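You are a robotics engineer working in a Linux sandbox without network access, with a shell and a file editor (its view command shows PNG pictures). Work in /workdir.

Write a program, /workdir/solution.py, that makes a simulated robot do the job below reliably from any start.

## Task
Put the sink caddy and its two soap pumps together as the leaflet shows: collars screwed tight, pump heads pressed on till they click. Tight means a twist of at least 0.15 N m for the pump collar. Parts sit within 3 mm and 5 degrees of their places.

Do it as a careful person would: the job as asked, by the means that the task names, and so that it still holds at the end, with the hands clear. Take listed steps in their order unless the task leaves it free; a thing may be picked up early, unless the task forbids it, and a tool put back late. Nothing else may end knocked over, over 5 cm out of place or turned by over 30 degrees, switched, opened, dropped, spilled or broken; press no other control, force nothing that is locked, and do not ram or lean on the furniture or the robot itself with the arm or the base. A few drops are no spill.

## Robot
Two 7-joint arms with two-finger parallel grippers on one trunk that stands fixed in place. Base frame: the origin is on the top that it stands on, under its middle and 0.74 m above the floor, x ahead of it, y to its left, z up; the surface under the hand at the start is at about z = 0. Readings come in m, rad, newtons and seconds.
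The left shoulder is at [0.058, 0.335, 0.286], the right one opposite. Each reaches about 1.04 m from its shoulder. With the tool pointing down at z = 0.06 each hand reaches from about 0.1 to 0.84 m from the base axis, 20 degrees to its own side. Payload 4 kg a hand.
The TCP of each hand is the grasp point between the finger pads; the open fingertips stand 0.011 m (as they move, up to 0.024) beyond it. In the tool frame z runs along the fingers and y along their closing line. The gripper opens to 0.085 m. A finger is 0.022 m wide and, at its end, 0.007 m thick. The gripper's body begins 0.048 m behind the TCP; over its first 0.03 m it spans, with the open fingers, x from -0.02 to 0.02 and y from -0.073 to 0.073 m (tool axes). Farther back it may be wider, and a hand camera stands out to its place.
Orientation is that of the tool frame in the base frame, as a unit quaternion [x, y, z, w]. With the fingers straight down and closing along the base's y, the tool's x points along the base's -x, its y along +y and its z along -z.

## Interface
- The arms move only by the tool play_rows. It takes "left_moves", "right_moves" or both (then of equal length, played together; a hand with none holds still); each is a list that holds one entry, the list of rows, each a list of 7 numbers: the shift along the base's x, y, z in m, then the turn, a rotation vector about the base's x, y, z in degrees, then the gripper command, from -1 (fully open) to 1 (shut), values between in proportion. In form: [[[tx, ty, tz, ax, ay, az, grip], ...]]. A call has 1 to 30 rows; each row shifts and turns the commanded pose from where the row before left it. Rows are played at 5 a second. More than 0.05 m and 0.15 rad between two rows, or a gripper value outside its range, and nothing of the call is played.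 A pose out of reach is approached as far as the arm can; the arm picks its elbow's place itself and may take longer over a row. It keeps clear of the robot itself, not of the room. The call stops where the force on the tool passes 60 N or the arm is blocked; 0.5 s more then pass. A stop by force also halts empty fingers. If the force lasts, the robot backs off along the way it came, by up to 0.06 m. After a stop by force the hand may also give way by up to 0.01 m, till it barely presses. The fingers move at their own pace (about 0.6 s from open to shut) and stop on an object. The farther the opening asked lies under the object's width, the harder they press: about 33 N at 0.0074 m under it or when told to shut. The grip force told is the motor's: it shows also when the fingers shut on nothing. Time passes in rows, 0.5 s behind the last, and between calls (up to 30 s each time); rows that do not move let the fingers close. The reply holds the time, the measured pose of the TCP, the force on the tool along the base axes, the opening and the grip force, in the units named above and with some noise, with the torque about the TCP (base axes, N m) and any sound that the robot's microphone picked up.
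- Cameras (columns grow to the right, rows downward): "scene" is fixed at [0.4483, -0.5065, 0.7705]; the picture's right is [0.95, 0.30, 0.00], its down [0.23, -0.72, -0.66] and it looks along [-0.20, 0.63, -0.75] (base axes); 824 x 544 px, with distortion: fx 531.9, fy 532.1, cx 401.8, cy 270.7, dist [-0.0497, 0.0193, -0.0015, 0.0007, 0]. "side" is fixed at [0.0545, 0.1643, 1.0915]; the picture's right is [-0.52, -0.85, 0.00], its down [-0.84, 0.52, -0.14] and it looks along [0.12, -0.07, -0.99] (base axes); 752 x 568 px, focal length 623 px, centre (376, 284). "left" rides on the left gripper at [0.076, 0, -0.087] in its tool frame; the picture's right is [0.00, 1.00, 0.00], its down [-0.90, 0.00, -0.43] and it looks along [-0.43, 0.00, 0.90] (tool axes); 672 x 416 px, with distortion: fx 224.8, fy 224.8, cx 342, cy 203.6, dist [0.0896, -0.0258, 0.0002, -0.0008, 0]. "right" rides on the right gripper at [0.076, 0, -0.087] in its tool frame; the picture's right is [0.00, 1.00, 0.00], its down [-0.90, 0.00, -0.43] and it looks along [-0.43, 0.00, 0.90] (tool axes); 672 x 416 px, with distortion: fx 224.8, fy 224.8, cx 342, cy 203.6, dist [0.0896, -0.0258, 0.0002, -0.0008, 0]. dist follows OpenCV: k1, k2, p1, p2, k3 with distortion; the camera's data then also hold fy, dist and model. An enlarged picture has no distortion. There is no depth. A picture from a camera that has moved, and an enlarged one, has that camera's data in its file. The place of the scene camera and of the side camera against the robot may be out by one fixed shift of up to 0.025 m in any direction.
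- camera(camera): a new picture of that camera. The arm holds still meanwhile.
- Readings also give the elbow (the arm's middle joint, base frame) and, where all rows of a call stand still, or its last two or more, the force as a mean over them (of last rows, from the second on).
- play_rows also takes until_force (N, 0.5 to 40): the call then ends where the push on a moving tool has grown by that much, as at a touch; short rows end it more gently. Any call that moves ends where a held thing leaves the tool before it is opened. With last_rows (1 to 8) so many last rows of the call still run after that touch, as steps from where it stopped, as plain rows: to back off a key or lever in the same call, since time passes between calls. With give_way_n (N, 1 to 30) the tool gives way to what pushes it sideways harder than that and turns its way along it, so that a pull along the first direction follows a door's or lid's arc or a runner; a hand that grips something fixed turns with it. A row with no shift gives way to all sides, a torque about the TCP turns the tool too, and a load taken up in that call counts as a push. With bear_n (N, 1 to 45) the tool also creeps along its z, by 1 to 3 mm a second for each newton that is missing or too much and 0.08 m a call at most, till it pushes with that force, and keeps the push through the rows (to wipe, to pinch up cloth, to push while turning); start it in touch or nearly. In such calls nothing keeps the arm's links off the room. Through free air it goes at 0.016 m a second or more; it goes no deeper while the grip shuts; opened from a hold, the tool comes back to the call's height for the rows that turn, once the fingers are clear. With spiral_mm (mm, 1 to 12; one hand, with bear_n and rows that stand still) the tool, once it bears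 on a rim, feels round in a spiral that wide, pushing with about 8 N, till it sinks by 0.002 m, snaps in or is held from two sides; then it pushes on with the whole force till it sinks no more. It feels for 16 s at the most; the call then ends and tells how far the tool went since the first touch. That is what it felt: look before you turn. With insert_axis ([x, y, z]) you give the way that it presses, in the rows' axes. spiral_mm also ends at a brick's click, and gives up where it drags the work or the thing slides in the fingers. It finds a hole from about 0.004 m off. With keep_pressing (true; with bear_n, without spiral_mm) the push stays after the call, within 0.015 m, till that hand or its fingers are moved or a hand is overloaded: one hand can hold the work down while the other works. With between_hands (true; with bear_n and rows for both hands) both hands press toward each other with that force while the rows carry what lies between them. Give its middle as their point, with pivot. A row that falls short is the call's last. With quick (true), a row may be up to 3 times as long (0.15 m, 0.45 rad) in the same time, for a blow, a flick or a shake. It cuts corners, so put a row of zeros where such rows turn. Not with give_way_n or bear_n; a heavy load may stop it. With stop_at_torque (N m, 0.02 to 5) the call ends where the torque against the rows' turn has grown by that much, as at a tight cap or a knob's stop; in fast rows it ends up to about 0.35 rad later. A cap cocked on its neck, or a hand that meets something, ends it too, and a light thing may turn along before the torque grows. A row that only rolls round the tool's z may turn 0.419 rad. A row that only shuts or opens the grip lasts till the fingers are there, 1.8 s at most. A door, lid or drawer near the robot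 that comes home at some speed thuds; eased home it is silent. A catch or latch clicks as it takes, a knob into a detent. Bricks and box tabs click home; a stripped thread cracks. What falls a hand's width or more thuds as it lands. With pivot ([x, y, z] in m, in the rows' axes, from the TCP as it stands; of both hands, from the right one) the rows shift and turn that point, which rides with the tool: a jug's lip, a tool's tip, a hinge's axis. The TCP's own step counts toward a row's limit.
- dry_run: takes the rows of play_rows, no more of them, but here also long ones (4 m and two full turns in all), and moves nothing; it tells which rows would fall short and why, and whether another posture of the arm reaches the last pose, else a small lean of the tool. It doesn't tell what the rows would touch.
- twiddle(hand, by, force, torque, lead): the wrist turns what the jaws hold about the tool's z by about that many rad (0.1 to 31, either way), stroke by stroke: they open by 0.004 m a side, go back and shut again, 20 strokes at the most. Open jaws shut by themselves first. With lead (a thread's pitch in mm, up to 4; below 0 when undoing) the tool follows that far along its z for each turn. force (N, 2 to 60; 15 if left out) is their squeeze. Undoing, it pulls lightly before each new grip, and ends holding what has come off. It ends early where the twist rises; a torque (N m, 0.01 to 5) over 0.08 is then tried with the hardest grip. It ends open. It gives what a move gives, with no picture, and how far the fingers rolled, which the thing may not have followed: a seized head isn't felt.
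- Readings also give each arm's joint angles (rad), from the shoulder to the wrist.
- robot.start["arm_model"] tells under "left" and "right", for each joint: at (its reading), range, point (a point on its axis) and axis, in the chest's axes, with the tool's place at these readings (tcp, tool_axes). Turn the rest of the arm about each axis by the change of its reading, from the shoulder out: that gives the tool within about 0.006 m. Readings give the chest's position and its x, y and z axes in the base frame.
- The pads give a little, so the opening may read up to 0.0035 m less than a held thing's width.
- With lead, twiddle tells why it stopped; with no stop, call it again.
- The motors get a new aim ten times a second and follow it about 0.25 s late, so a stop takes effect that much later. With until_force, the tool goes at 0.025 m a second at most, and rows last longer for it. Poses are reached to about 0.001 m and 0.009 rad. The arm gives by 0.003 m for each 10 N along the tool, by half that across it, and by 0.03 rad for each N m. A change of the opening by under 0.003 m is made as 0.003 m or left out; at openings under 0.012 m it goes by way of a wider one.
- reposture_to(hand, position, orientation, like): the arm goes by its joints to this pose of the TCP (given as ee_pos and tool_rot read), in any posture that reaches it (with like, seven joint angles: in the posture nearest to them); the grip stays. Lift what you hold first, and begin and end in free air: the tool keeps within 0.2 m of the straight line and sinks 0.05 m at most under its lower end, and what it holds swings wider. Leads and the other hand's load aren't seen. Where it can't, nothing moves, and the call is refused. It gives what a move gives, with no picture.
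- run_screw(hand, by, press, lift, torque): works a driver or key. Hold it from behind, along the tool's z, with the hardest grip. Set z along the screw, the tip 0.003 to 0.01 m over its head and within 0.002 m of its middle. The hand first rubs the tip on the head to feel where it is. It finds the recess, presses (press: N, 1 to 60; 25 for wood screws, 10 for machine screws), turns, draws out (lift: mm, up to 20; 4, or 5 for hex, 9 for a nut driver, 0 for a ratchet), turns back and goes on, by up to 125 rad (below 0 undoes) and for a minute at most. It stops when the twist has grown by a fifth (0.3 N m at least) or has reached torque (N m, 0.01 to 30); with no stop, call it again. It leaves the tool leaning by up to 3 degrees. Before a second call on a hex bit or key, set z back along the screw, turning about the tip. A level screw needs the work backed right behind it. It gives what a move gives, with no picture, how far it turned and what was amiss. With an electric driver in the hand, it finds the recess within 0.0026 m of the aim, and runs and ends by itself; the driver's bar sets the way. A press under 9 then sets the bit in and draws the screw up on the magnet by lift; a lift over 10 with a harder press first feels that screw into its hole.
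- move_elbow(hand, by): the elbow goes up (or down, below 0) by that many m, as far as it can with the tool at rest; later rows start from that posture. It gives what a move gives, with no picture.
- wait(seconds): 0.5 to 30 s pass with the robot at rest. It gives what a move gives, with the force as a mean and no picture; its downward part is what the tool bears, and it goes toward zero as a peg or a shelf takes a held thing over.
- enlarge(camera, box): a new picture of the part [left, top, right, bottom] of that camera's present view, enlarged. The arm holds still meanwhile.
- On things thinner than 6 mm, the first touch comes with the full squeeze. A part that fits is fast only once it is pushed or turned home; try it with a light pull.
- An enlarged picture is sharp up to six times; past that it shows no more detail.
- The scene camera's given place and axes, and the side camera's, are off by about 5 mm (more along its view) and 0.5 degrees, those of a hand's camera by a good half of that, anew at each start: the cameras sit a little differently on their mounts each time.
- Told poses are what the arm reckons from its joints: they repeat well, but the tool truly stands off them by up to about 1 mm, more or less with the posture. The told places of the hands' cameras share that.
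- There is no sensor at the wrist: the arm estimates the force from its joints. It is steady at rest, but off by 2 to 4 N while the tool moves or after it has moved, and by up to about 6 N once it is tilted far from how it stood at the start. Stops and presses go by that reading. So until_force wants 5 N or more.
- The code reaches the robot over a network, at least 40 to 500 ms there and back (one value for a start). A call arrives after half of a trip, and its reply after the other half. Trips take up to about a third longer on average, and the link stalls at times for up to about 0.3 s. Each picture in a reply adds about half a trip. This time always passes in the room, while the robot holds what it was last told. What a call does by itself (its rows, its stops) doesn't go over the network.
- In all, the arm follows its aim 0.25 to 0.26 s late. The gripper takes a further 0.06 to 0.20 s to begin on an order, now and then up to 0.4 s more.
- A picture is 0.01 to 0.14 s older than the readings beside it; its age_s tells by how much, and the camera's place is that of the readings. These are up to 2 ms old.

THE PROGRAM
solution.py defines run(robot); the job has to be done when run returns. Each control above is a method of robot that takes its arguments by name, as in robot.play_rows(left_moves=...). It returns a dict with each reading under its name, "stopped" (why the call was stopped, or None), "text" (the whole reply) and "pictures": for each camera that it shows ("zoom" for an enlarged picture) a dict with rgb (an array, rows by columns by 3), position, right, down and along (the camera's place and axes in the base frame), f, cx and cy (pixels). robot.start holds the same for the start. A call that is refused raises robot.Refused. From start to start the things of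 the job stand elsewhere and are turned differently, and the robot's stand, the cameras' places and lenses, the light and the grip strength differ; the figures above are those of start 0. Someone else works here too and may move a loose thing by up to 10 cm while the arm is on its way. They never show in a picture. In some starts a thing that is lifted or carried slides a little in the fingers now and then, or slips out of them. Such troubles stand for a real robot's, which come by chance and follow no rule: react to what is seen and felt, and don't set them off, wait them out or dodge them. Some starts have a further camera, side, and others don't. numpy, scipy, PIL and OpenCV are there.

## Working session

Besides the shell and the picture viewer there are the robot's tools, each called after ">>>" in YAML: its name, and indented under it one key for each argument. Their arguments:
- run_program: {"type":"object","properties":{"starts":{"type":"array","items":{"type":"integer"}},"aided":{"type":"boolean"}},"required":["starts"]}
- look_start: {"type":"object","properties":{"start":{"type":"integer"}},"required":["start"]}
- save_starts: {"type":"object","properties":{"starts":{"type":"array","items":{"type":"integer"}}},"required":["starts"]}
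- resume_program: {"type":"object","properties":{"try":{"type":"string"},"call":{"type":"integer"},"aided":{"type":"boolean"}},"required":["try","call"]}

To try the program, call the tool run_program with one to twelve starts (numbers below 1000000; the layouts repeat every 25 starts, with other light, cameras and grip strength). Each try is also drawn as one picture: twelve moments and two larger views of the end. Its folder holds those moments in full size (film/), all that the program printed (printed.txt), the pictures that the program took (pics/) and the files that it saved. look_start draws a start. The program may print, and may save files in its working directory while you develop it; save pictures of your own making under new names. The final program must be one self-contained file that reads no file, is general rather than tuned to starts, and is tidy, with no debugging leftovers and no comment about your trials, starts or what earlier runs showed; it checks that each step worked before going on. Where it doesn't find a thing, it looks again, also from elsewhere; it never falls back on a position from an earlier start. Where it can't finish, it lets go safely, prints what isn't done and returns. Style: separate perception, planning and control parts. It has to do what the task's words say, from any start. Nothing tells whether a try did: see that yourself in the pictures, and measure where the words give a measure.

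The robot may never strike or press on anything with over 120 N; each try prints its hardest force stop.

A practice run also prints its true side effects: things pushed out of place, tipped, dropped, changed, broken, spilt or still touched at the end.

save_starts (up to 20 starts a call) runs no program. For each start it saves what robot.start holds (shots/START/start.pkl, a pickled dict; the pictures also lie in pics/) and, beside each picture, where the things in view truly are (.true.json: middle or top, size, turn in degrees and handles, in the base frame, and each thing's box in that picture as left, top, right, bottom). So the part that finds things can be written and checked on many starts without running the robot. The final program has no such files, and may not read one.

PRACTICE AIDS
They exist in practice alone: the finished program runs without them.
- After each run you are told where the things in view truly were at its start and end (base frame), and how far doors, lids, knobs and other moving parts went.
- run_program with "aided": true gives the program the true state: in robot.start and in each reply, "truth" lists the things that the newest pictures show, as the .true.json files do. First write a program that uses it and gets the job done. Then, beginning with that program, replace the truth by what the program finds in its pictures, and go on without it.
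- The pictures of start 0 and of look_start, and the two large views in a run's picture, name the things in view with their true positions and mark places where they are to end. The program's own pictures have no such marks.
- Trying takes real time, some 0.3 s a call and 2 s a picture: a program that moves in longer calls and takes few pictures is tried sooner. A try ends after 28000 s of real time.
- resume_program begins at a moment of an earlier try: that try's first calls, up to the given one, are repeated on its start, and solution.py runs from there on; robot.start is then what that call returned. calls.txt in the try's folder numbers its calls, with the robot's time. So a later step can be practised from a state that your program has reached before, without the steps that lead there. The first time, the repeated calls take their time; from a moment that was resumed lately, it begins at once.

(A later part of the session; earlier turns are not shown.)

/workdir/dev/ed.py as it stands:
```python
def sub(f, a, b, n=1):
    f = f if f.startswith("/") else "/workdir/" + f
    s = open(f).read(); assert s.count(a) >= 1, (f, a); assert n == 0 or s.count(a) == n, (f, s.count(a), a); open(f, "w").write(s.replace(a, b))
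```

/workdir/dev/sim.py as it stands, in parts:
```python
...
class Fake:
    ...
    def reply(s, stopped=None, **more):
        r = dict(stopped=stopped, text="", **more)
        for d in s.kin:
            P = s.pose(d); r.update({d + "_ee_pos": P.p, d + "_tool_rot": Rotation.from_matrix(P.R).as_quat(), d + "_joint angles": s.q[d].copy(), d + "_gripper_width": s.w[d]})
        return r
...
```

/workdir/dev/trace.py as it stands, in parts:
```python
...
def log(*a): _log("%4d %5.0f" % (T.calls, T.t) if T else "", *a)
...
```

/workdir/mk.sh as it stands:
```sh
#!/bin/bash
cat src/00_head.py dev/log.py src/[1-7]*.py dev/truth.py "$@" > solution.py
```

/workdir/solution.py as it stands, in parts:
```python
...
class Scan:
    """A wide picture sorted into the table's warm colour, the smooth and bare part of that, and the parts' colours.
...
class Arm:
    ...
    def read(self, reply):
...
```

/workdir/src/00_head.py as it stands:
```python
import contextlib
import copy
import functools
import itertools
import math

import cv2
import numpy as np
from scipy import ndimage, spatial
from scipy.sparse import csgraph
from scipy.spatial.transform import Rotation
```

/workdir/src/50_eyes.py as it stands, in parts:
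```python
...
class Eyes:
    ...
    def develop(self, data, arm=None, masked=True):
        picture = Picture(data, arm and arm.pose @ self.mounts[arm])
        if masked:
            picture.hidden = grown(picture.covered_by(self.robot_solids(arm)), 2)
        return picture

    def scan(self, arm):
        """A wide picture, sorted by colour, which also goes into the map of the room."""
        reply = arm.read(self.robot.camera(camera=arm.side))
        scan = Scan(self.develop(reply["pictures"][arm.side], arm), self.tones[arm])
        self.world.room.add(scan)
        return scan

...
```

>>> run_program:
  starts: [25,26,27,28,32,34]
  aided: true

```text
start 25: the program ran to its end; ended at 4 s after 4 calls; force stops 0; side effects: none; picture: runs/021_start25/film.png
truly, at the start (base frame, m): sink caddy middle [0.3, 0.078, 0.018], turned -168.0 degrees; amber soap bottle middle [0.216, 0.221, 0.052], turned -105.0 degrees; pump barrel middle [0.224, -0.187, 0.072], turned 153.0 degrees; pump spring middle [0.14, 0.229, 0.013], turned -145.0 degrees; pump plunger middle [0.144, -0.147, 0.041], turned 153.0 degrees; green soap bottle middle [0.311, -0.231, 0.052], turned -24.0 degrees; pump barrel middle [0.185, -0.168, 0.072], turned 153.0 degrees; pump spring middle [0.415, -0.238, 0.013], turned 7.0 degrees; pump plunger middle [0.108, -0.129, 0.041], turned 153.0 degrees; brush cup middle [0.206, 0.382, 0.024], turned 62.0 degrees; pot brush middle [0.374, 0.276, 0.041], turned 76.0 degrees; pump collar middle [0.296, 0.287, 0.015], turned 55.0 degrees; pump head middle [0.368, 0.349, 0.012], turned -153.0 degrees; pump collar middle [0.098, 0.074, 0.015], turned -171.0 degrees; pump head middle [0.492, -0.011, 0.012], turned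 -60.0 degrees; thumb nut middle [0.385, 0.546, 0.008], turned 180.0 degrees
truly, at the end (base frame, m): sink caddy middle [0.3, 0.078, 0.018], turned -168.0 degrees; amber soap bottle middle [0.216, 0.221, 0.052], turned -105.0 degrees; pump barrel middle [0.224, -0.187, 0.072], turned 153.0 degrees; pump spring middle [0.14, 0.229, 0.013], turned -145.0 degrees; pump plunger middle [0.144, -0.147, 0.041], turned 153.0 degrees; green soap bottle middle [0.311, -0.231, 0.052], turned -24.0 degrees; pump barrel middle [0.185, -0.168, 0.072], turned 153.0 degrees; pump spring middle [0.415, -0.238, 0.013], turned 7.0 degrees; pump plunger middle [0.108, -0.129, 0.041], turned 153.0 degrees; brush cup middle [0.206, 0.382, 0.024], turned 62.0 degrees; pot brush middle [0.374, 0.276, 0.041], turned 76.0 degrees; pump collar middle [0.296, 0.287, 0.015], turned 55.0 degrees; pump head middle [0.368, 0.349, 0.012], turned -153.0 degrees; pump collar middle [0.098, 0.074, 0.015], turned -171.0 degrees; pump head middle [0.492, -0.011, 0.012], turned -60.0 degrees; thumb nut middle [0.385, 0.546, 0.008], turned 180.0 degrees
CRASH, see log

start 26: the program ran to its end; ended at 3 s after 4 calls; force stops 0; side effects: none; picture: runs/021_start26/film.png
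truly, at the start (base frame, m): sink caddy middle [0.315, -0.424, 0.018], turned 178.0 degrees; amber soap bottle middle [0.377, -0.204, 0.052], turned 5.0 degrees; pump barrel middle [0.29, -0.597, 0.072], turned 149.0 degrees; pump spring middle [0.224, -0.11, 0.013], turned 17.0 degrees; pump plunger middle [0.213, -0.551, 0.041], turned 149.0 degrees; green soap bottle middle [0.155, -0.843, 0.052], turned 154.0 degrees; pump barrel middle [0.252, -0.575, 0.072], turned 149.0 degrees; pump spring middle [0.433, -0.598, 0.013], turned 100.0 degrees; pump plunger middle [0.179, -0.53, 0.041], turned 149.0 degrees; brush cup middle [0.023, -0.223, 0.024], turned 119.0 degrees; pot brush middle [0.148, -0.251, 0.041], turned 95.0 degrees; pump collar middle [0.306, -0.239, 0.015], turned -88.0 degrees; pump head middle [0.499, -0.453, 0.012], turned 133.0 degrees; pump collar middle [0.294, -0.681, 0.015], turned 76.0 degrees; pump head middle [0.206, -0.759, 0.012], turned -19.0 degrees; leaflet middle [0.551, -0.083, 0.133], turned -86.0 degrees
truly, at the end (base frame, m): sink caddy middle [0.315, -0.424, 0.018], turned 178.0 degrees; amber soap bottle middle [0.377, -0.204, 0.052], turned 5.0 degrees; pump barrel middle [0.29, -0.597, 0.072], turned 149.0 degrees; pump spring middle [0.224, -0.11, 0.013], turned 17.0 degrees; pump plunger middle [0.213, -0.551, 0.041], turned 149.0 degrees; green soap bottle middle [0.155, -0.843, 0.052], turned 154.0 degrees; pump barrel middle [0.252, -0.575, 0.072], turned 149.0 degrees; pump spring middle [0.433, -0.598, 0.013], turned 100.0 degrees; pump plunger middle [0.179, -0.53, 0.041], turned 149.0 degrees; brush cup middle [0.023, -0.223, 0.024], turned 119.0 degrees; pot brush middle [0.148, -0.251, 0.041], turned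 95.0 degrees; pump collar middle [0.306, -0.239, 0.015], turned -88.0 degrees; pump head middle [0.499, -0.453, 0.012], turned 133.0 degrees; pump collar middle [0.294, -0.681, 0.015], turned 76.0 degrees; pump head middle [0.206, -0.759, 0.012], turned -19.0 degrees; leaflet middle [0.551, -0.083, 0.133], turned -86.0 degrees
CRASH, see log

start 27: the program ran to its end; ended at 3 s after 4 calls; force stops 0; side effects: none; picture: runs/021_start27/film.png
truly, at the start (base frame, m): sink caddy middle [0.364, -0.418, 0.018], turned 1.0 degrees; amber soap bottle middle [0.149, -0.45, 0.052], turned 160.0 degrees; pump barrel middle [0.348, -0.68, 0.072], turned -158.0 degrees; pump spring middle [0.375, -0.341, 0.013], turned 36.0 degrees; pump plunger middle [0.264, -0.713, 0.041], turned -158.0 degrees; green soap bottle middle [0.111, -0.569, 0.052], turned -135.0 degrees; pump barrel middle [0.307, -0.696, 0.072], turned -158.0 degrees; pump spring middle [0.216, -0.987, 0.013], turned -50.0 degrees; pump plunger middle [0.227, -0.728, 0.041], turned -158.0 degrees; brush cup middle [0.411, -0.188, 0.024], turned 47.0 degrees; pot brush middle [0.185, -0.356, 0.041], turned -145.0 degrees; pump collar middle [0.297, -0.515, 0.015], turned 21.0 degrees; pump head middle [0.235, -0.587, 0.012], turned 58.0 degrees; pump collar middle [0.437, -0.542, 0.015], turned 102.0 degrees; pump head middle [0.356, -0.574, 0.012], turned -80.0 degrees; leaflet middle [0.602, -0.288, 0.133], turned -93.0 degrees
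truly, at the end (base frame, m): sink caddy middle [0.364, -0.418, 0.018], turned 1.0 degrees; amber soap bottle middle [0.149, -0.45, 0.052], turned 160.0 degrees; pump barrel middle [0.348, -0.68, 0.072], turned -158.0 degrees; pump spring middle [0.375, -0.341, 0.013], turned 36.0 degrees; pump plunger middle [0.264, -0.713, 0.041], turned -158.0 degrees; green soap bottle middle [0.111, -0.569, 0.052], turned -135.0 degrees; pump barrel middle [0.307, -0.696, 0.072], turned -158.0 degrees; pump spring middle [0.216, -0.987, 0.013], turned -50.0 degrees; pump plunger middle [0.227, -0.728, 0.041], turned -158.0 degrees; brush cup middle [0.411, -0.188, 0.024], turned 47.0 degrees; pot brush middle [0.185, -0.356, 0.041], turned -145.0 degrees; pump collar middle [0.297, -0.515, 0.015], turned 21.0 degrees; pump head middle [0.235, -0.587, 0.012], turned 58.0 degrees; pump collar middle [0.437, -0.542, 0.015], turned 102.0 degrees; pump head middle [0.356, -0.574, 0.012], turned -80.0 degrees; leaflet middle [0.602, -0.288, 0.133], turned -93.0 degrees
CRASH, see log

start 28: the program ran to its end; ended at 3 s after 4 calls; force stops 0; side effects: none; picture: runs/021_start28/film.png
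truly, at the start (base frame, m): sink caddy middle [0.178, 0.095, 0.018], turned -139.0 degrees; amber soap bottle middle [0.274, 0.028, 0.052], turned -159.0 degrees; pump barrel middle [0.102, -0.218, 0.072], turned 135.0 degrees; pump spring middle [0.297, 0.262, 0.013], turned 130.0 degrees; pump plunger middle [0.038, -0.155, 0.041], turned 135.0 degrees; green soap bottle middle [-0.141, 0.018, 0.052], turned 85.0 degrees; pump barrel middle [0.071, -0.187, 0.072], turned 135.0 degrees; pump spring middle [0.135, -0.124, 0.013], turned -89.0 degrees; pump plunger middle [0.01, -0.127, 0.041], turned 135.0 degrees; brush cup middle [0.171, 0.258, 0.024], turned 63.0 degrees; pot brush middle [0.515, 0.256, 0.041], turned 94.0 degrees; pump collar middle [0.377, 0.221, 0.015], turned 112.0 degrees; pump head middle [0.286, -0.136, 0.012], turned -92.0 degrees; pump collar middle [0.054, 0.114, 0.015], turned 164.0 degrees; pump head middle [0.213, -0.045, 0.012], turned -155.0 degrees; leaflet middle [0.54, -0.003, 0.133], turned -143.0 degrees
truly, at the end (base frame, m): sink caddy middle [0.178, 0.095, 0.018], turned -139.0 degrees; amber soap bottle middle [0.274, 0.028, 0.052], turned -159.0 degrees; pump barrel middle [0.102, -0.218, 0.072], turned 135.0 degrees; pump spring middle [0.297, 0.262, 0.013], turned 130.0 degrees; pump plunger middle [0.038, -0.155, 0.041], turned 135.0 degrees; green soap bottle middle [-0.141, 0.018, 0.052], turned 85.0 degrees; pump barrel middle [0.071, -0.187, 0.072], turned 135.0 degrees; pump spring middle [0.135, -0.124, 0.013], turned -89.0 degrees; pump plunger middle [0.01, -0.127, 0.041], turned 135.0 degrees; brush cup middle [0.171, 0.258, 0.024], turned 63.0 degrees; pot brush middle [0.515, 0.256, 0.041], turned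 94.0 degrees; pump collar middle [0.377, 0.221, 0.015], turned 112.0 degrees; pump head middle [0.286, -0.136, 0.012], turned -92.0 degrees; pump collar middle [0.054, 0.114, 0.015], turned 164.0 degrees; pump head middle [0.213, -0.045, 0.012], turned -155.0 degrees; leaflet middle [0.54, -0.003, 0.133], turned -143.0 degrees
CRASH, see log

start 32: the program ran to its end; ended at 3 s after 4 calls; force stops 0; side effects: none; picture: runs/021_start32/film.png
truly, at the start (base frame, m): sink caddy middle [0.214, -0.307, 0.018], turned -108.0 degrees; amber soap bottle middle [0.337, -0.374, 0.052], turned 165.0 degrees; pump barrel middle [0.297, -0.525, 0.072], turned 161.0 degrees; pump spring middle [0.157, -0.097, 0.013], turned 133.0 degrees; pump plunger middle [0.212, -0.496, 0.041], turned 161.0 degrees; green soap bottle middle [0.38, -0.71, 0.052], turned 77.0 degrees; pump barrel middle [0.255, -0.511, 0.072], turned 161.0 degrees; pump spring middle [0.036, -0.794, 0.013], turned 108.0 degrees; pump plunger middle [0.174, -0.483, 0.041], turned 161.0 degrees; brush cup middle [0.361, 0.029, 0.024], turned -99.0 degrees; pot brush middle [0.39, -0.214, 0.041], turned 39.0 degrees; pump collar middle [0.237, 0.009, 0.015], turned 151.0 degrees; pump head middle [0.267, -0.627, 0.012], turned -164.0 degrees; pump collar middle [0.366, -0.488, 0.015], turned 98.0 degrees; pump head middle [0.039, -0.439, 0.012], turned 169.0 degrees; leaflet middle [0.568, -0.139, 0.133], turned -93.0 degrees
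truly, at the end (base frame, m): sink caddy middle [0.214, -0.307, 0.018], turned -108.0 degrees; amber soap bottle middle [0.337, -0.374, 0.052], turned 165.0 degrees; pump barrel middle [0.297, -0.525, 0.072], turned 161.0 degrees; pump spring middle [0.157, -0.097, 0.013], turned 133.0 degrees; pump plunger middle [0.212, -0.496, 0.041], turned 161.0 degrees; green soap bottle middle [0.38, -0.71, 0.052], turned 77.0 degrees; pump barrel middle [0.255, -0.511, 0.072], turned 161.0 degrees; pump spring middle [0.036, -0.794, 0.013], turned 108.0 degrees; pump plunger middle [0.174, -0.483, 0.041], turned 161.0 degrees; brush cup middle [0.361, 0.029, 0.024], turned -99.0 degrees; pot brush middle [0.39, -0.214, 0.041], turned 39.0 degrees; pump collar middle [0.237, 0.009, 0.015], turned 151.0 degrees; pump head middle [0.267, -0.627, 0.012], turned -164.0 degrees; pump collar middle [0.366, -0.488, 0.015], turned 98.0 degrees; pump head middle [0.039, -0.439, 0.012], turned 169.0 degrees; leaflet middle [0.568, -0.139, 0.133], turned -93.0 degrees
CRASH, see log

start 34: the program ran to its end; ended at 4 s after 4 calls; force stops 0; side effects: none; picture: runs/021_start34/film.png
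truly, at the start (base frame, m): sink caddy middle [0.137, -0.087, 0.018], turned 107.0 degrees; amber soap bottle middle [0.266, -0.321, 0.052], turned 94.0 degrees; pump barrel middle [0.26, -0.45, 0.072], turned 168.0 degrees; pump spring middle [0.292, -0.141, 0.013], turned -178.0 degrees; pump plunger middle [0.171, -0.432, 0.041], turned 168.0 degrees; green soap bottle middle [0.153, -0.652, 0.052], turned 136.0 degrees; pump barrel middle [0.216, -0.441, 0.072], turned 168.0 degrees; pump spring middle [0.392, -0.436, 0.013], turned 59.0 degrees; pump plunger middle [0.132, -0.423, 0.041], turned 168.0 degrees; brush cup middle [0.094, 0.147, 0.024], turned -55.0 degrees; pot brush middle [0.268, 0.013, 0.041], turned 6.0 degrees; pump collar middle [0.349, 0.047, 0.015], turned -85.0 degrees; pump head middle [0.436, -0.2, 0.012], turned 83.0 degrees; pump collar middle [0.416, -0.557, 0.015], turned 17.0 degrees; pump head middle [0.441, -0.283, 0.012], turned 150.0 degrees; leaflet middle [0.541, 0.05, 0.133], turned -95.0 degrees
truly, at the end (base frame, m): sink caddy middle [0.137, -0.087, 0.018], turned 107.0 degrees; amber soap bottle middle [0.266, -0.321, 0.052], turned 94.0 degrees; pump barrel middle [0.26, -0.45, 0.072], turned 168.0 degrees; pump spring middle [0.292, -0.141, 0.013], turned -178.0 degrees; pump plunger middle [0.171, -0.432, 0.041], turned 168.0 degrees; green soap bottle middle [0.153, -0.652, 0.052], turned 136.0 degrees; pump barrel middle [0.216, -0.441, 0.072], turned 168.0 degrees; pump spring middle [0.392, -0.436, 0.013], turned 59.0 degrees; pump plunger middle [0.132, -0.423, 0.041], turned 168.0 degrees; brush cup middle [0.094, 0.147, 0.024], turned -55.0 degrees; pot brush middle [0.268, 0.013, 0.041], turned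 6.0 degrees; pump collar middle [0.349, 0.047, 0.015], turned -85.0 degrees; pump head middle [0.436, -0.2, 0.012], turned 83.0 degrees; pump collar middle [0.416, -0.557, 0.015], turned 17.0 degrees; pump head middle [0.441, -0.283, 0.012], turned 150.0 degrees; leaflet middle [0.541, 0.05, 0.133], turned -95.0 degrees
CRASH, see log
```

```bash
cd /workdir; tail -12 runs/021_start25/log.txt | cut -c1-200; grep -c . runs/020_start25/calls.txt
```

```text
    ~~~~~~~~~~~~~~~~~~~^^^^^
  File "solution.py", line 1063, in calibrate
    pictures = [self.close(arm, arm.pose.apply(PAD_EDGES * [1, side, 1]), 0.012, masked=False) for side in (-1, 1)]
                ~~~~~~~~~~^^^^^^^^^^^^^^^^^^^^^^^^^^^^^^^^^^^^^^^^^^^^^^^^^^^^^^^^^^^^^^^^^^^^
  File "solution.py", line 1112, in close
    reply = arm.read(self.robot.enlarge(camera=arm.side, box=box))
  File "solution.py", line 1834, in read
    self.pose = Pose(reading["ee_pos"], Rotation.from_quat(reading["tool_rot"]).as_matrix())
                     ~~~~~~~^^^^^^^^^^
KeyError: 'ee_pos'

    6    2    1     0 END
451
```

```bash
cd /workdir/dev; python3 - <<'EOF'
from ed import sub
f="src/50_eyes.py"
sub(f,'''        reply = arm.read(self.robot.camera(camera=arm.side))
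        scan = Scan(self.develop(reply["pictures"][arm.side], arm), self.tones[arm])''','''        scan = Scan(self.develop(self.robot.camera(camera=arm.side)["pictures"][arm.side], arm), self.tones[arm])''')
sub(f,'''        reply = arm.read(self.robot.enlarge(camera=arm.side, box=box))
        return self.develop(reply["pictures"]["zoom"], arm, masked)''','''        return self.develop(self.robot.enlarge(camera=arm.side, box=box)["pictures"]["zoom"], arm, masked)''')
EOF
cd ..; ./mk.sh dev/trace.py; python3 -m pyflakes solution.py 2>&1 | head
```

```text
python3.13: No module named pyflakes
```

>>> run_program:
  starts: [25,26,32]
  aided: true

```text
start 25: the program ran to its end; ended at 1303 s after 661 calls; force stops 0; side effects: none; picture: runs/022_start25/film.png
truly, at the start (base frame, m): sink caddy middle [0.3, 0.078, 0.018], turned -168.0 degrees; amber soap bottle middle [0.216, 0.221, 0.052], turned -105.0 degrees; pump barrel middle [0.224, -0.187, 0.072], turned 153.0 degrees; pump spring middle [0.14, 0.229, 0.013], turned -145.0 degrees; pump plunger middle [0.144, -0.147, 0.041], turned 153.0 degrees; green soap bottle middle [0.311, -0.231, 0.052], turned -24.0 degrees; pump barrel middle [0.185, -0.168, 0.072], turned 153.0 degrees; pump spring middle [0.415, -0.238, 0.013], turned 7.0 degrees; pump plunger middle [0.108, -0.129, 0.041], turned 153.0 degrees; brush cup middle [0.206, 0.382, 0.024], turned 62.0 degrees; pot brush middle [0.374, 0.276, 0.041], turned 76.0 degrees; pump collar middle [0.296, 0.287, 0.015], turned 55.0 degrees; pump head middle [0.368, 0.349, 0.012], turned -153.0 degrees; pump collar middle [0.098, 0.074, 0.015], turned -171.0 degrees; pump head middle [0.492, -0.011, 0.012], turned -60.0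 degrees; thumb nut middle [0.385, 0.546, 0.008], turned 180.0 degrees
truly, at the end (base frame, m): sink caddy middle [0.301, 0.078, 0.018], turned -168.0 degrees; amber soap bottle middle [0.227, 0.062, 0.06], turned -78.0 degrees; pump barrel middle [0.374, 0.093, 0.071], turned -177.0 degrees; pump spring middle [0.375, 0.093, 0.095], turned -147.0 degrees; pump plunger middle [0.375, 0.093, 0.135], turned -167.0 degrees; green soap bottle middle [0.375, 0.093, 0.06], turned 13.0 degrees; pump barrel middle [0.227, 0.062, 0.071], turned 162.0 degrees; pump spring middle [0.227, 0.063, 0.095], turned -33.0 degrees; pump plunger middle [0.227, 0.062, 0.135], turned 156.0 degrees; brush cup middle [0.206, 0.382, 0.024], turned 62.0 degrees; pot brush middle [0.374, 0.276, 0.041], turned 76.0 degrees; pump collar middle [0.227, 0.062, 0.114], turned 78.0 degrees; pump head middle [0.229, 0.049, 0.161], turned 11.0 degrees; pump collar middle [0.375, 0.093, 0.114], turned 179.0 degrees; pump head middle [0.377, 0.08, 0.161], turned 11.0 degrees; grease filter middle [0.265, 0.515, 0.009], turned 180.0 degrees
Setback: the barrel is not where it was.
Setback: the spring is not where it was.
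Setback: no hand can get at the spring for the green bottle.
Setback: no hand can get at the spring for the green bottle.
Setback: no hand can get at the spring for the green bottle.
Setback: no hand can get at the spring for the green bottle.
Setback: the spring is not where it was.
Setback: the spring is not where it was.
Setback: no hand can get at the spring for the green bottle.
Setback: no hand can get at the spring for the green bottle.
Setback: the head is not where it was.
Setback: the head is not where it was.
Setback: no hand can get at the head for the green bottle.
Setback: the right arm was stopped: it fell short of its aim.
Setback: the cup is not where it was.
Setback: the right arm has no free way there.
CRASH, see log

start 26: the program ran to its end; ended at 297 s after 182 calls; force stops 0; side effects: none; picture: runs/022_start26/film.png
truly, at the start (base frame, m): sink caddy middle [0.315, -0.424, 0.018], turned 178.0 degrees; amber soap bottle middle [0.377, -0.204, 0.052], turned 5.0 degrees; pump barrel middle [0.29, -0.597, 0.072], turned 149.0 degrees; pump spring middle [0.224, -0.11, 0.013], turned 17.0 degrees; pump plunger middle [0.213, -0.551, 0.041], turned 149.0 degrees; green soap bottle middle [0.155, -0.843, 0.052], turned 154.0 degrees; pump barrel middle [0.252, -0.575, 0.072], turned 149.0 degrees; pump spring middle [0.433, -0.598, 0.013], turned 100.0 degrees; pump plunger middle [0.179, -0.53, 0.041], turned 149.0 degrees; brush cup middle [0.023, -0.223, 0.024], turned 119.0 degrees; pot brush middle [0.148, -0.251, 0.041], turned 95.0 degrees; pump collar middle [0.306, -0.239, 0.015], turned -88.0 degrees; pump head middle [0.499, -0.453, 0.012], turned 133.0 degrees; pump collar middle [0.294, -0.681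, 0.015], turned 76.0 degrees; pump head middle [0.206, -0.759, 0.012], turned -19.0 degrees; leaflet middle [0.551, -0.083, 0.133], turned -86.0 degrees
truly, at the end (base frame, m): sink caddy middle [0.315, -0.424, 0.018], turned 178.0 degrees; amber soap bottle middle [0.377, -0.204, 0.052], turned 5.0 degrees; pump barrel middle [0.29, -0.597, 0.072], turned 149.0 degrees; pump spring middle [0.224, -0.11, 0.013], turned 17.0 degrees; pump plunger middle [0.213, -0.551, 0.041], turned 149.0 degrees; green soap bottle middle [0.155, -0.843, 0.052], turned 154.0 degrees; pump barrel middle [0.252, -0.575, 0.072], turned 149.0 degrees; pump spring middle [0.433, -0.598, 0.013], turned 100.0 degrees; pump plunger middle [0.179, -0.53, 0.041], turned 149.0 degrees; brush cup middle [0.023, -0.223, 0.024], turned 119.0 degrees; pot brush middle [0.148, -0.251, 0.041], turned 95.0 degrees; pump collar middle [0.306, -0.239, 0.015], turned -88.0 degrees; pump head middle [0.499, -0.453, 0.012], turned 133.0 degrees; pump collar middle [0.294, -0.681, 0.015], turned 76.0 degrees; pump head middle [0.206, -0.759, 0.012], turned -19.0 degrees; fan grille middle [0.244, 0.802, 0.015], turned -75.0 degrees
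Cannot go on: not found: green bottle.
Not done: amber bottle, green bottle, barrel for the amber bottle, barrel for the green bottle, spring for the amber bottle, spring for the green bottle, plunger for the amber bottle, plunger for the green bottle, collar for the amber bottle, collar for the green bottle, head for the amber bottle, head for the green bottle, cup, brush

start 32: the program ran to its end; ended at 598 s after 372 calls; force stops 0; side effects: none; picture: runs/022_start32/film.png
truly, at the start (base frame, m): sink caddy middle [0.214, -0.307, 0.018], turned -108.0 degrees; amber soap bottle middle [0.337, -0.374, 0.052], turned 165.0 degrees; pump barrel middle [0.297, -0.525, 0.072], turned 161.0 degrees; pump spring middle [0.157, -0.097, 0.013], turned 133.0 degrees; pump plunger middle [0.212, -0.496, 0.041], turned 161.0 degrees; green soap bottle middle [0.38, -0.71, 0.052], turned 77.0 degrees; pump barrel middle [0.255, -0.511, 0.072], turned 161.0 degrees; pump spring middle [0.036, -0.794, 0.013], turned 108.0 degrees; pump plunger middle [0.174, -0.483, 0.041], turned 161.0 degrees; brush cup middle [0.361, 0.029, 0.024], turned -99.0 degrees; pot brush middle [0.39, -0.214, 0.041], turned 39.0 degrees; pump collar middle [0.237, 0.009, 0.015], turned 151.0 degrees; pump head middle [0.267, -0.627, 0.012], turned -164.0 degrees; pump collar middle [0.366, -0.488, 0.015], turned 98.0 degrees; pump head middle [0.039, -0.439, 0.012], turned 169.0 degrees; leaflet middle [0.568, -0.139, 0.133], turned -93.0 degrees
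truly, at the end (base frame, m): sink caddy middle [0.267, -0.334, 0.018], turned -108.0 degrees; amber soap bottle middle [0.244, -0.407, 0.06], turned 162.0 degrees; pump barrel middle [0.245, -0.407, 0.072], turned -178.0 degrees; pump spring middle [0.245, -0.407, 0.095], turned 28.0 degrees; pump plunger middle [0.291, -0.261, 0.135], turned -168.0 degrees; green soap bottle middle [0.29, -0.261, 0.06], turned 72.0 degrees; pump barrel middle [0.291, -0.261, 0.072], turned -130.0 degrees; pump spring middle [0.291, -0.261, 0.095], turned -155.0 degrees; pump plunger middle [0.245, -0.407, 0.135], turned 162.0 degrees; brush cup middle [0.361, 0.029, 0.024], turned -99.0 degrees; pot brush middle [0.39, -0.214, 0.041], turned 39.0 degrees; pump collar middle [0.237, 0.009, 0.015], turned 151.0 degrees; pump head middle [0.267, -0.627, 0.012], turned -164.0 degrees; pump collar middle [0.244, -0.407, 0.123], turned 70.0 degrees; pump head middle [0.039, -0.439, 0.012], turned 169.0 degrees; fan housing middle [0.24, 0.668, 0.042], turned -90.0 degrees
Setback: the fingers met something beside the caddy.
Setback: the caddy is not where it was.
Setback: the barrel is not where it was.
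Setback: no hand can turn the collar for the amber bottle.
Setback: no hand can turn the collar for the amber bottle.
Setback: no hand can turn the collar for the amber bottle.
Setback: no hand can turn the collar for the amber bottle.
Setback: no hand can turn the collar for the amber bottle.
Setback: no hand can turn the collar for the amber bottle.
Setback: no hand can turn the collar for the amber bottle.
Setback: no hand can turn the collar for the amber bottle.
Setback: no hand can turn the collar for the amber bottle.
Setback: no hand can turn the collar for the amber bottle.
Cannot go on: too many setbacks.
Not done: collar for the amber bottle, collar for the green bottle, head for the amber bottle, head for the green bottle, cup, brush
```

```bash
cd /workdir; cat > lg.sh <<'EOF'
#!/bin/bash
# lg.sh RUN [from call] [to call] : compact log
f=$(ls -d runs/$1*)/log.txt
awk -v a=${2:-0} -v b=${3:-99999} '($3+0>=a && $3+0<=b) || $3 !~ /^[0-9]+$/' $f | cut -c12- | sed -e 's/  */ /g' -e 's/stopped: stopped in row [0-9]* ([a-z]* hand): /STOP /' -e 's/the force on the tool changed by as much as was asked[^{]*/touch /' | cut -c1-${W:-150}
EOF
chmod +x lg.sh; ./lg.sh 022_start25 | grep -v "bear_out" | grep -v "measure" | grep -v "lower\|STOP touch\|grip\|twiddle by.*None" | head -150
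```

```text
 2 0 m001 calibrate brush sup ['0.95', '0.93'] change 0.1 -2.8 -3.2 -0.1 -0.1 0.1 
 3 0 scan p002 left [0.4263 0.4816 0.2691]
 28 0 m025 calibrate brush sup ['0.92', '0.86'] change -0.2 -0.3 -1.2 0.5 0.1 -0.4 
 29 0 scan p028 right [0.375 0.0309 0.2723]
 42 48 scan p039 left [0.1255 0.7042 0.3402]
 52 61 scan p048 right [ 0.417 -0.2007 0.3401]
 56 68 scan p051 left [-0.0346 0.4945 0.3399]
 62 78 scan p056 right [ 0.2054 -0.208 0.3394]
 65 84 scan p058 right [0.2956 0.0768 0.3398]
 67 89 scan p059 right [0.2945 0.0768 0.3408]
 70 98 scan p060 left [0.5301 0.3297 0.3398]
 72 107 scan p061 right [ 0.2384 -0.2648 0.3399]
 72 107 carved 10 (array([ 1. , -0.0087, 0. ]), np.float64(0.7344227369410158))
 72 107 site [ 0.3006 0.0782 -0.001 ] 12 2.0
 72 107 site [ 0.3006 0.0782 -0.001 ] -168 2.1
 72 107 STEP amber bottle
 73 120 dock get amber bottle right [0.2153 0.2217 0.0007] tilt -0 cost 0.3
 86 147 dock put amber bottle right [0.2262 0.0627 0.007 ] tilt -0 cost 0.1
 101 169 confirm amber bottle [0.6468 1.3646 0.9909] yaw -0.2
 101 169 STEP green bottle
 102 172 dock get green bottle left [ 0.3109 -0.2318 -0.0004] tilt -0 cost 0.5
 107 189 route left 3 off 0.29
 117 204 dock put green bottle left [0.3749 0.093 0.0078] tilt -0 cost 0.2
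 132 225 confirm green bottle [ 0.3614 0.3545 -0.2794] yaw 89.9
 132 225 STEP barrel for the amber bottle
 133 229 dock get barrel left [ 0.1846 -0.1674 0.0175] tilt -0 cost 0.2
 144 257 dock put barrel left [0.2261 0.0633 0.019 ] tilt 0 cost 1.0
 161 286 confirm barrel for the amber bottle [ 0.8722 -0.59 -1.1405] yaw -30.0
 161 286 STEP barrel for the green bottle
 162 289 dock get barrel left [ 0.2242 -0.1877 0.0175] tilt -0 cost 0.0
 173 306 dock put barrel left [0.3745 0.0936 0.0179] tilt 0 cost 0.5
 190 336 confirm barrel for the green bottle [ 1.049 0.2859 -0.6346] yaw -10.0
 190 336 STEP spring for the amber bottle
 191 339 dock get spring right [ 0.4145 -0.2388 0.0001] tilt -0 cost 0.6
 204 364 dock put spring right [0.2263 0.0624 0.1135] tilt 0 cost 0.5
 210 372 PRINT Setback: the barrel is not where it was.
 212 374 scan p090 right [0.2257 0.0632 0.2217]
 214 377 scan p091 right [ 0.2497 -0.0011 0.3398]
 215 377 carved 12 (array([1., 0., 0.]), np.float64(0.73))
 215 377 STEP spring for the amber bottle
 215 377 dock put spring right [0.2266 0.0629 0.1139] tilt 0 cost 1.1
 228 399 confirm spring for the amber bottle [ 0. -0. 0.] yaw 0.0
 228 399 STEP spring for the green bottle
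 229 401 dock get spring left [ 0.2076 -0.2509 0.0001] tilt -0 cost 1.1
 234 419 route left 3 off 0.29
 235 419 PRINT Setback: the spring is not where it was.
 238 422 scan p096 left [ 0.2077 -0.2505 0.1739]
 239 422 carved 13 (array([1., 0., 0.]), np.float64(0.73))
 239 422 STEP spring for the green bottle
 239 422 PRINT Setback: no hand can get at the spring for the green bottle.
 240 422 scan p098 left [ 0.2077 -0.2505 0.1739]
 241 422 carved 14 (array([1., 0., 0.]), np.float64(0.73))
 241 422 STEP spring for the green bottle
 241 422 PRINT Setback: no hand can get at the spring for the green bottle.
 242 422 scan p100 left [ 0.2077 -0.2505 0.1739]
 243 422 carved 15 (array([1., 0., 0.]), np.float64(0.73))
 243 422 STEP spring for the green bottle
 243 422 PRINT Setback: no hand can get at the spring for the green bottle.
 244 422 scan p102 left [ 0.2077 -0.2505 0.1739]
 245 422 carved 16 (array([1., 0., 0.]), np.float64(0.73))
 245 422 STEP spring for the green bottle
 245 422 PRINT Setback: no hand can get at the spring for the green bottle.
 246 422 scan p104 left [ 0.2077 -0.2505 0.1739]
 247 422 carved 17 (array([1., 0., 0.]), np.float64(0.73))
 247 422 STEP spring for the green bottle
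 248 439 dock get spring right [-0.0681 -0.2842 0.0064] tilt -30 cost 3.0
 251 450 route left 3 off 0.08
 255 464 route right 4 off 0.18
 256 464 PRINT Setback: the spring is not where it was.
 259 468 scan p107 right [-0.0773 -0.2491 0.161 ]
 265 478 route right 3 off 0.05
 266 478 scan p112 right [-0.0346 -0.1655 0.3404]
 269 478 carved 19 (array([1., 0., 0.]), np.float64(0.73))
 269 478 STEP spring for the green bottle
 270 484 dock get spring right [0.3492 0.1258 0.0068] tilt -32 cost 1.9
 272 490 route right 3 off 0.01
 273 490 PRINT Setback: the spring is not where it was.
 276 494 scan p117 right [0.3278 0.1551 0.1615]
 277 494 carved 20 (array([1., 0., 0.]), np.float64(0.73))
 277 494 STEP spring for the green bottle
 277 494 PRINT Setback: no hand can get at the spring for the green bottle.
 278 494 scan p119 right [0.3278 0.1551 0.1615]
 279 494 carved 21 (array([1., 0., 0.]), np.float64(0.73))
 279 494 STEP spring for the green bottle
 279 494 PRINT Setback: no hand can get at the spring for the green bottle.
 280 494 scan p121 right [0.3278 0.1551 0.1615]
 286 509 scan p126 right [0.3396 0.1548 0.34 ]
 287 509 carved 23 (array([1., 0., 0.]), np.float64(0.73))
 287 509 STEP spring for the green bottle
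 288 516 dock get spring right [0.1385 0.231 0.0001] tilt -15 cost 0.8
 299 533 dock put spring right [0.3747 0.0933 0.1134] tilt -15 cost 0.8
 312 553 confirm spring for the green bottle [0. 0. 0.] yaw 0.0
 312 553 STEP plunger for the amber bottle
 313 557 dock get plunger left [ 0.1077 -0.1278 0.0135] tilt -0 cost 0.7
 318 576 route left 3 off 0.33
 328 590 dock put plunger left [0.2263 0.0622 0.1085] tilt 0 cost 0.7
 343 610 confirm plunger for the amber bottle [ 0.6374 -0.7023 -0.5878] yaw -30.0
 343 610 STEP plunger for the green bottle
 344 612 dock get plunger left [ 0.1432 -0.1461 0.0135] tilt -0 cost 0.8
 355 630 dock put plunger left [0.3744 0.0938 0.1071] tilt 0 cost 0.2
 371 652 confirm plunger for the green bottle [ 0.4359 -0.3112 0.2214] yaw 0.0
 371 652 STEP collar for the amber bottle
 372 654 dock get collar right [ 0.2955 0.2864 -0.0002] tilt 0 cost 0.5
 376 671 route right 3 off 0.21
 386 686 dock put collar right [0.227 0.062 0.1087] tilt -0 cost 1.5
 408 717 confirm collar for the amber bottle [0.7596 0.9539 9.4772] yaw 20.0
 409 718 dock get collar left [0.2268 0.0632 0.1085] tilt 0 cost 0.8
 451 861 twiddle by 2.97 rolled 1.222 stopped the twist at the wrist rose to the torque asked for [0.2262 0.0625 0.1364]
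 455 866 confirm collar for the amber bottle [0.0118 0.2203 0.9775] yaw 20.0
 455 866 STEP collar for the green bottle
 456 868 dock get collar right [ 0.0989 0.0728 -0.0003] tilt -15 cost 1.4
 462 890 route right 3 off 0.22
 472 904 dock put collar right [0.3751 0.0931 0.1092] tilt -15 cost 1.3
 494 935 confirm collar for the green bottle [-0.3118 1.466 9.6367] yaw -10.0
 495 937 dock get collar right [0.375 0.0937 0.1083] tilt 0 cost 0.4
 534 1063 twiddle by 2.97 rolled 1.204 stopped the twist at the wrist rose to the torque asked for [0.3748 0.0937 0.1365]
 538 1068 confirm collar for the green bottle [-0.6727 1.5271 1.6005] yaw -10.0
 538 1068 STEP head for the amber bottle
 539 1070 dock get head left [ 0.504 -0.0044 -0.0002] tilt -15 cost 1.1
 543 1085 route left 3 off 0.08
 546 1087 PRINT Setback: the head is not where it was.
 549 1091 scan p168 left [ 0.5014 -0.0049 0.1656]
 550 1091 carved 24 (array([1., 0., 0.]), np.float64(0.73))
 550 1091 STEP head for the amber bottle
 551 1098 dock get head left [ 0.554 -0.0596 -0.0001] tilt -0 cost 0.2
 555 1102 PRINT Setback: the head is not where it was.
 558 1106 scan p172 left [ 0.554 -0.0584 0.1629]
 559 1106 carved 25 (array([1., 0., 0.]), np.float64(0.73))
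 559 1106 STEP head for the amber bottle
 560 1112 dock get head left [ 0.3742 0.3364 -0.0005] tilt -0 cost 1.8
 562 1127 route left 3 off 0.05
 572 1141 dock put head left [0.226 0.0622 0.1481] tilt -0 cost 1.4
 584 1166 HEARD ['heard: snap']
 589 1172 confirm head for the amber bottle [-1.0245 0.0696 0.8267] yaw 5.7
 590 1173 dock get head left [0.2265 0.0629 0.1489] tilt -15 cost 0.9
 607 1195 confirm head for the amber bottle [-0.9986 0.8314 0.5262] yaw 0.1
 607 1195 STEP head for the green bottle
 607 1195 PRINT Setback: no hand can get at the head for the green bottle.
 609 1197 scan p182 left [0.2273 0.0578 0.2389]
 618 1209 scan p189 right [ 0.5023 -0.1686 0.34 ]
 619 1209 carved 27 (array([1., 0., 0.]), np.float64(0.73))
 619 1209 STEP head for the green bottle
 620 1217 dock get head right [ 0.5542 -0.059 -0.0003] tilt -0 cost 1.1
 633 1242 dock put head right [0.3753 0.0922 0.1477] tilt -0 cost 0.7
 635 1246 route right 3 off 0.07
 644 1261 HEARD ['heard: snap']
 646 1264 confirm head for the green bottle [ 0. 0. -0.] yaw 0.0
 646 1264 PRINT Setback: the right arm was stopped: it fell short of its aim.
 648 1267 STEP head for the green bottle
 648 1267 STEP cup
```

```bash
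cd /workdir; ls; wc -l src/*.py; tail -30 runs/022_start25/printed.txt | cut -c1-300
```

```text
camlib.py
dev
devlib.py
devlib2.py
e1.py
e2.py
e3.py
e4.py
e5.py
e6.py
e7.py
kin.py
lay.py
lg.sh
mk.sh
mont.py
pics
runs
shots
solution.py
src
start0
tmp
    13 src/00_head.py
   157 src/10_geometry.py
   258 src/20_shapes.py
   103 src/30_world.py
   230 src/40_pictures.py
   208 src/45_matching.py
    64 src/47_search.py
   180 src/50_eyes.py
   354 src/60_planning.py
   167 src/62_leaflet.py
    63 src/65_views.py
   144 src/70_control.py
   277 src/73_handling.py
   224 src/75_job.py
  2442 total
Setback: the barrel is not where it was.
Setback: the spring is not where it was.
Setback: no hand can get at the spring for the green bottle.
Setback: no hand can get at the spring for the green bottle.
Setback: no hand can get at the spring for the green bottle.
Setback: no hand can get at the spring for the green bottle.
Setback: the spring is not where it was.
Setback: the spring is not where it was.
Setback: no hand can get at the spring for the green bottle.
Setback: no hand can get at the spring for the green bottle.
Setback: the head is not where it was.
Setback: the head is not where it was.
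Setback: no hand can get at the head for the green bottle.
Setback: the right arm was stopped: it fell short of its aim.
Setback: the cup is not where it was.
Setback: the right arm has no free way there.
CRASH, see log
```

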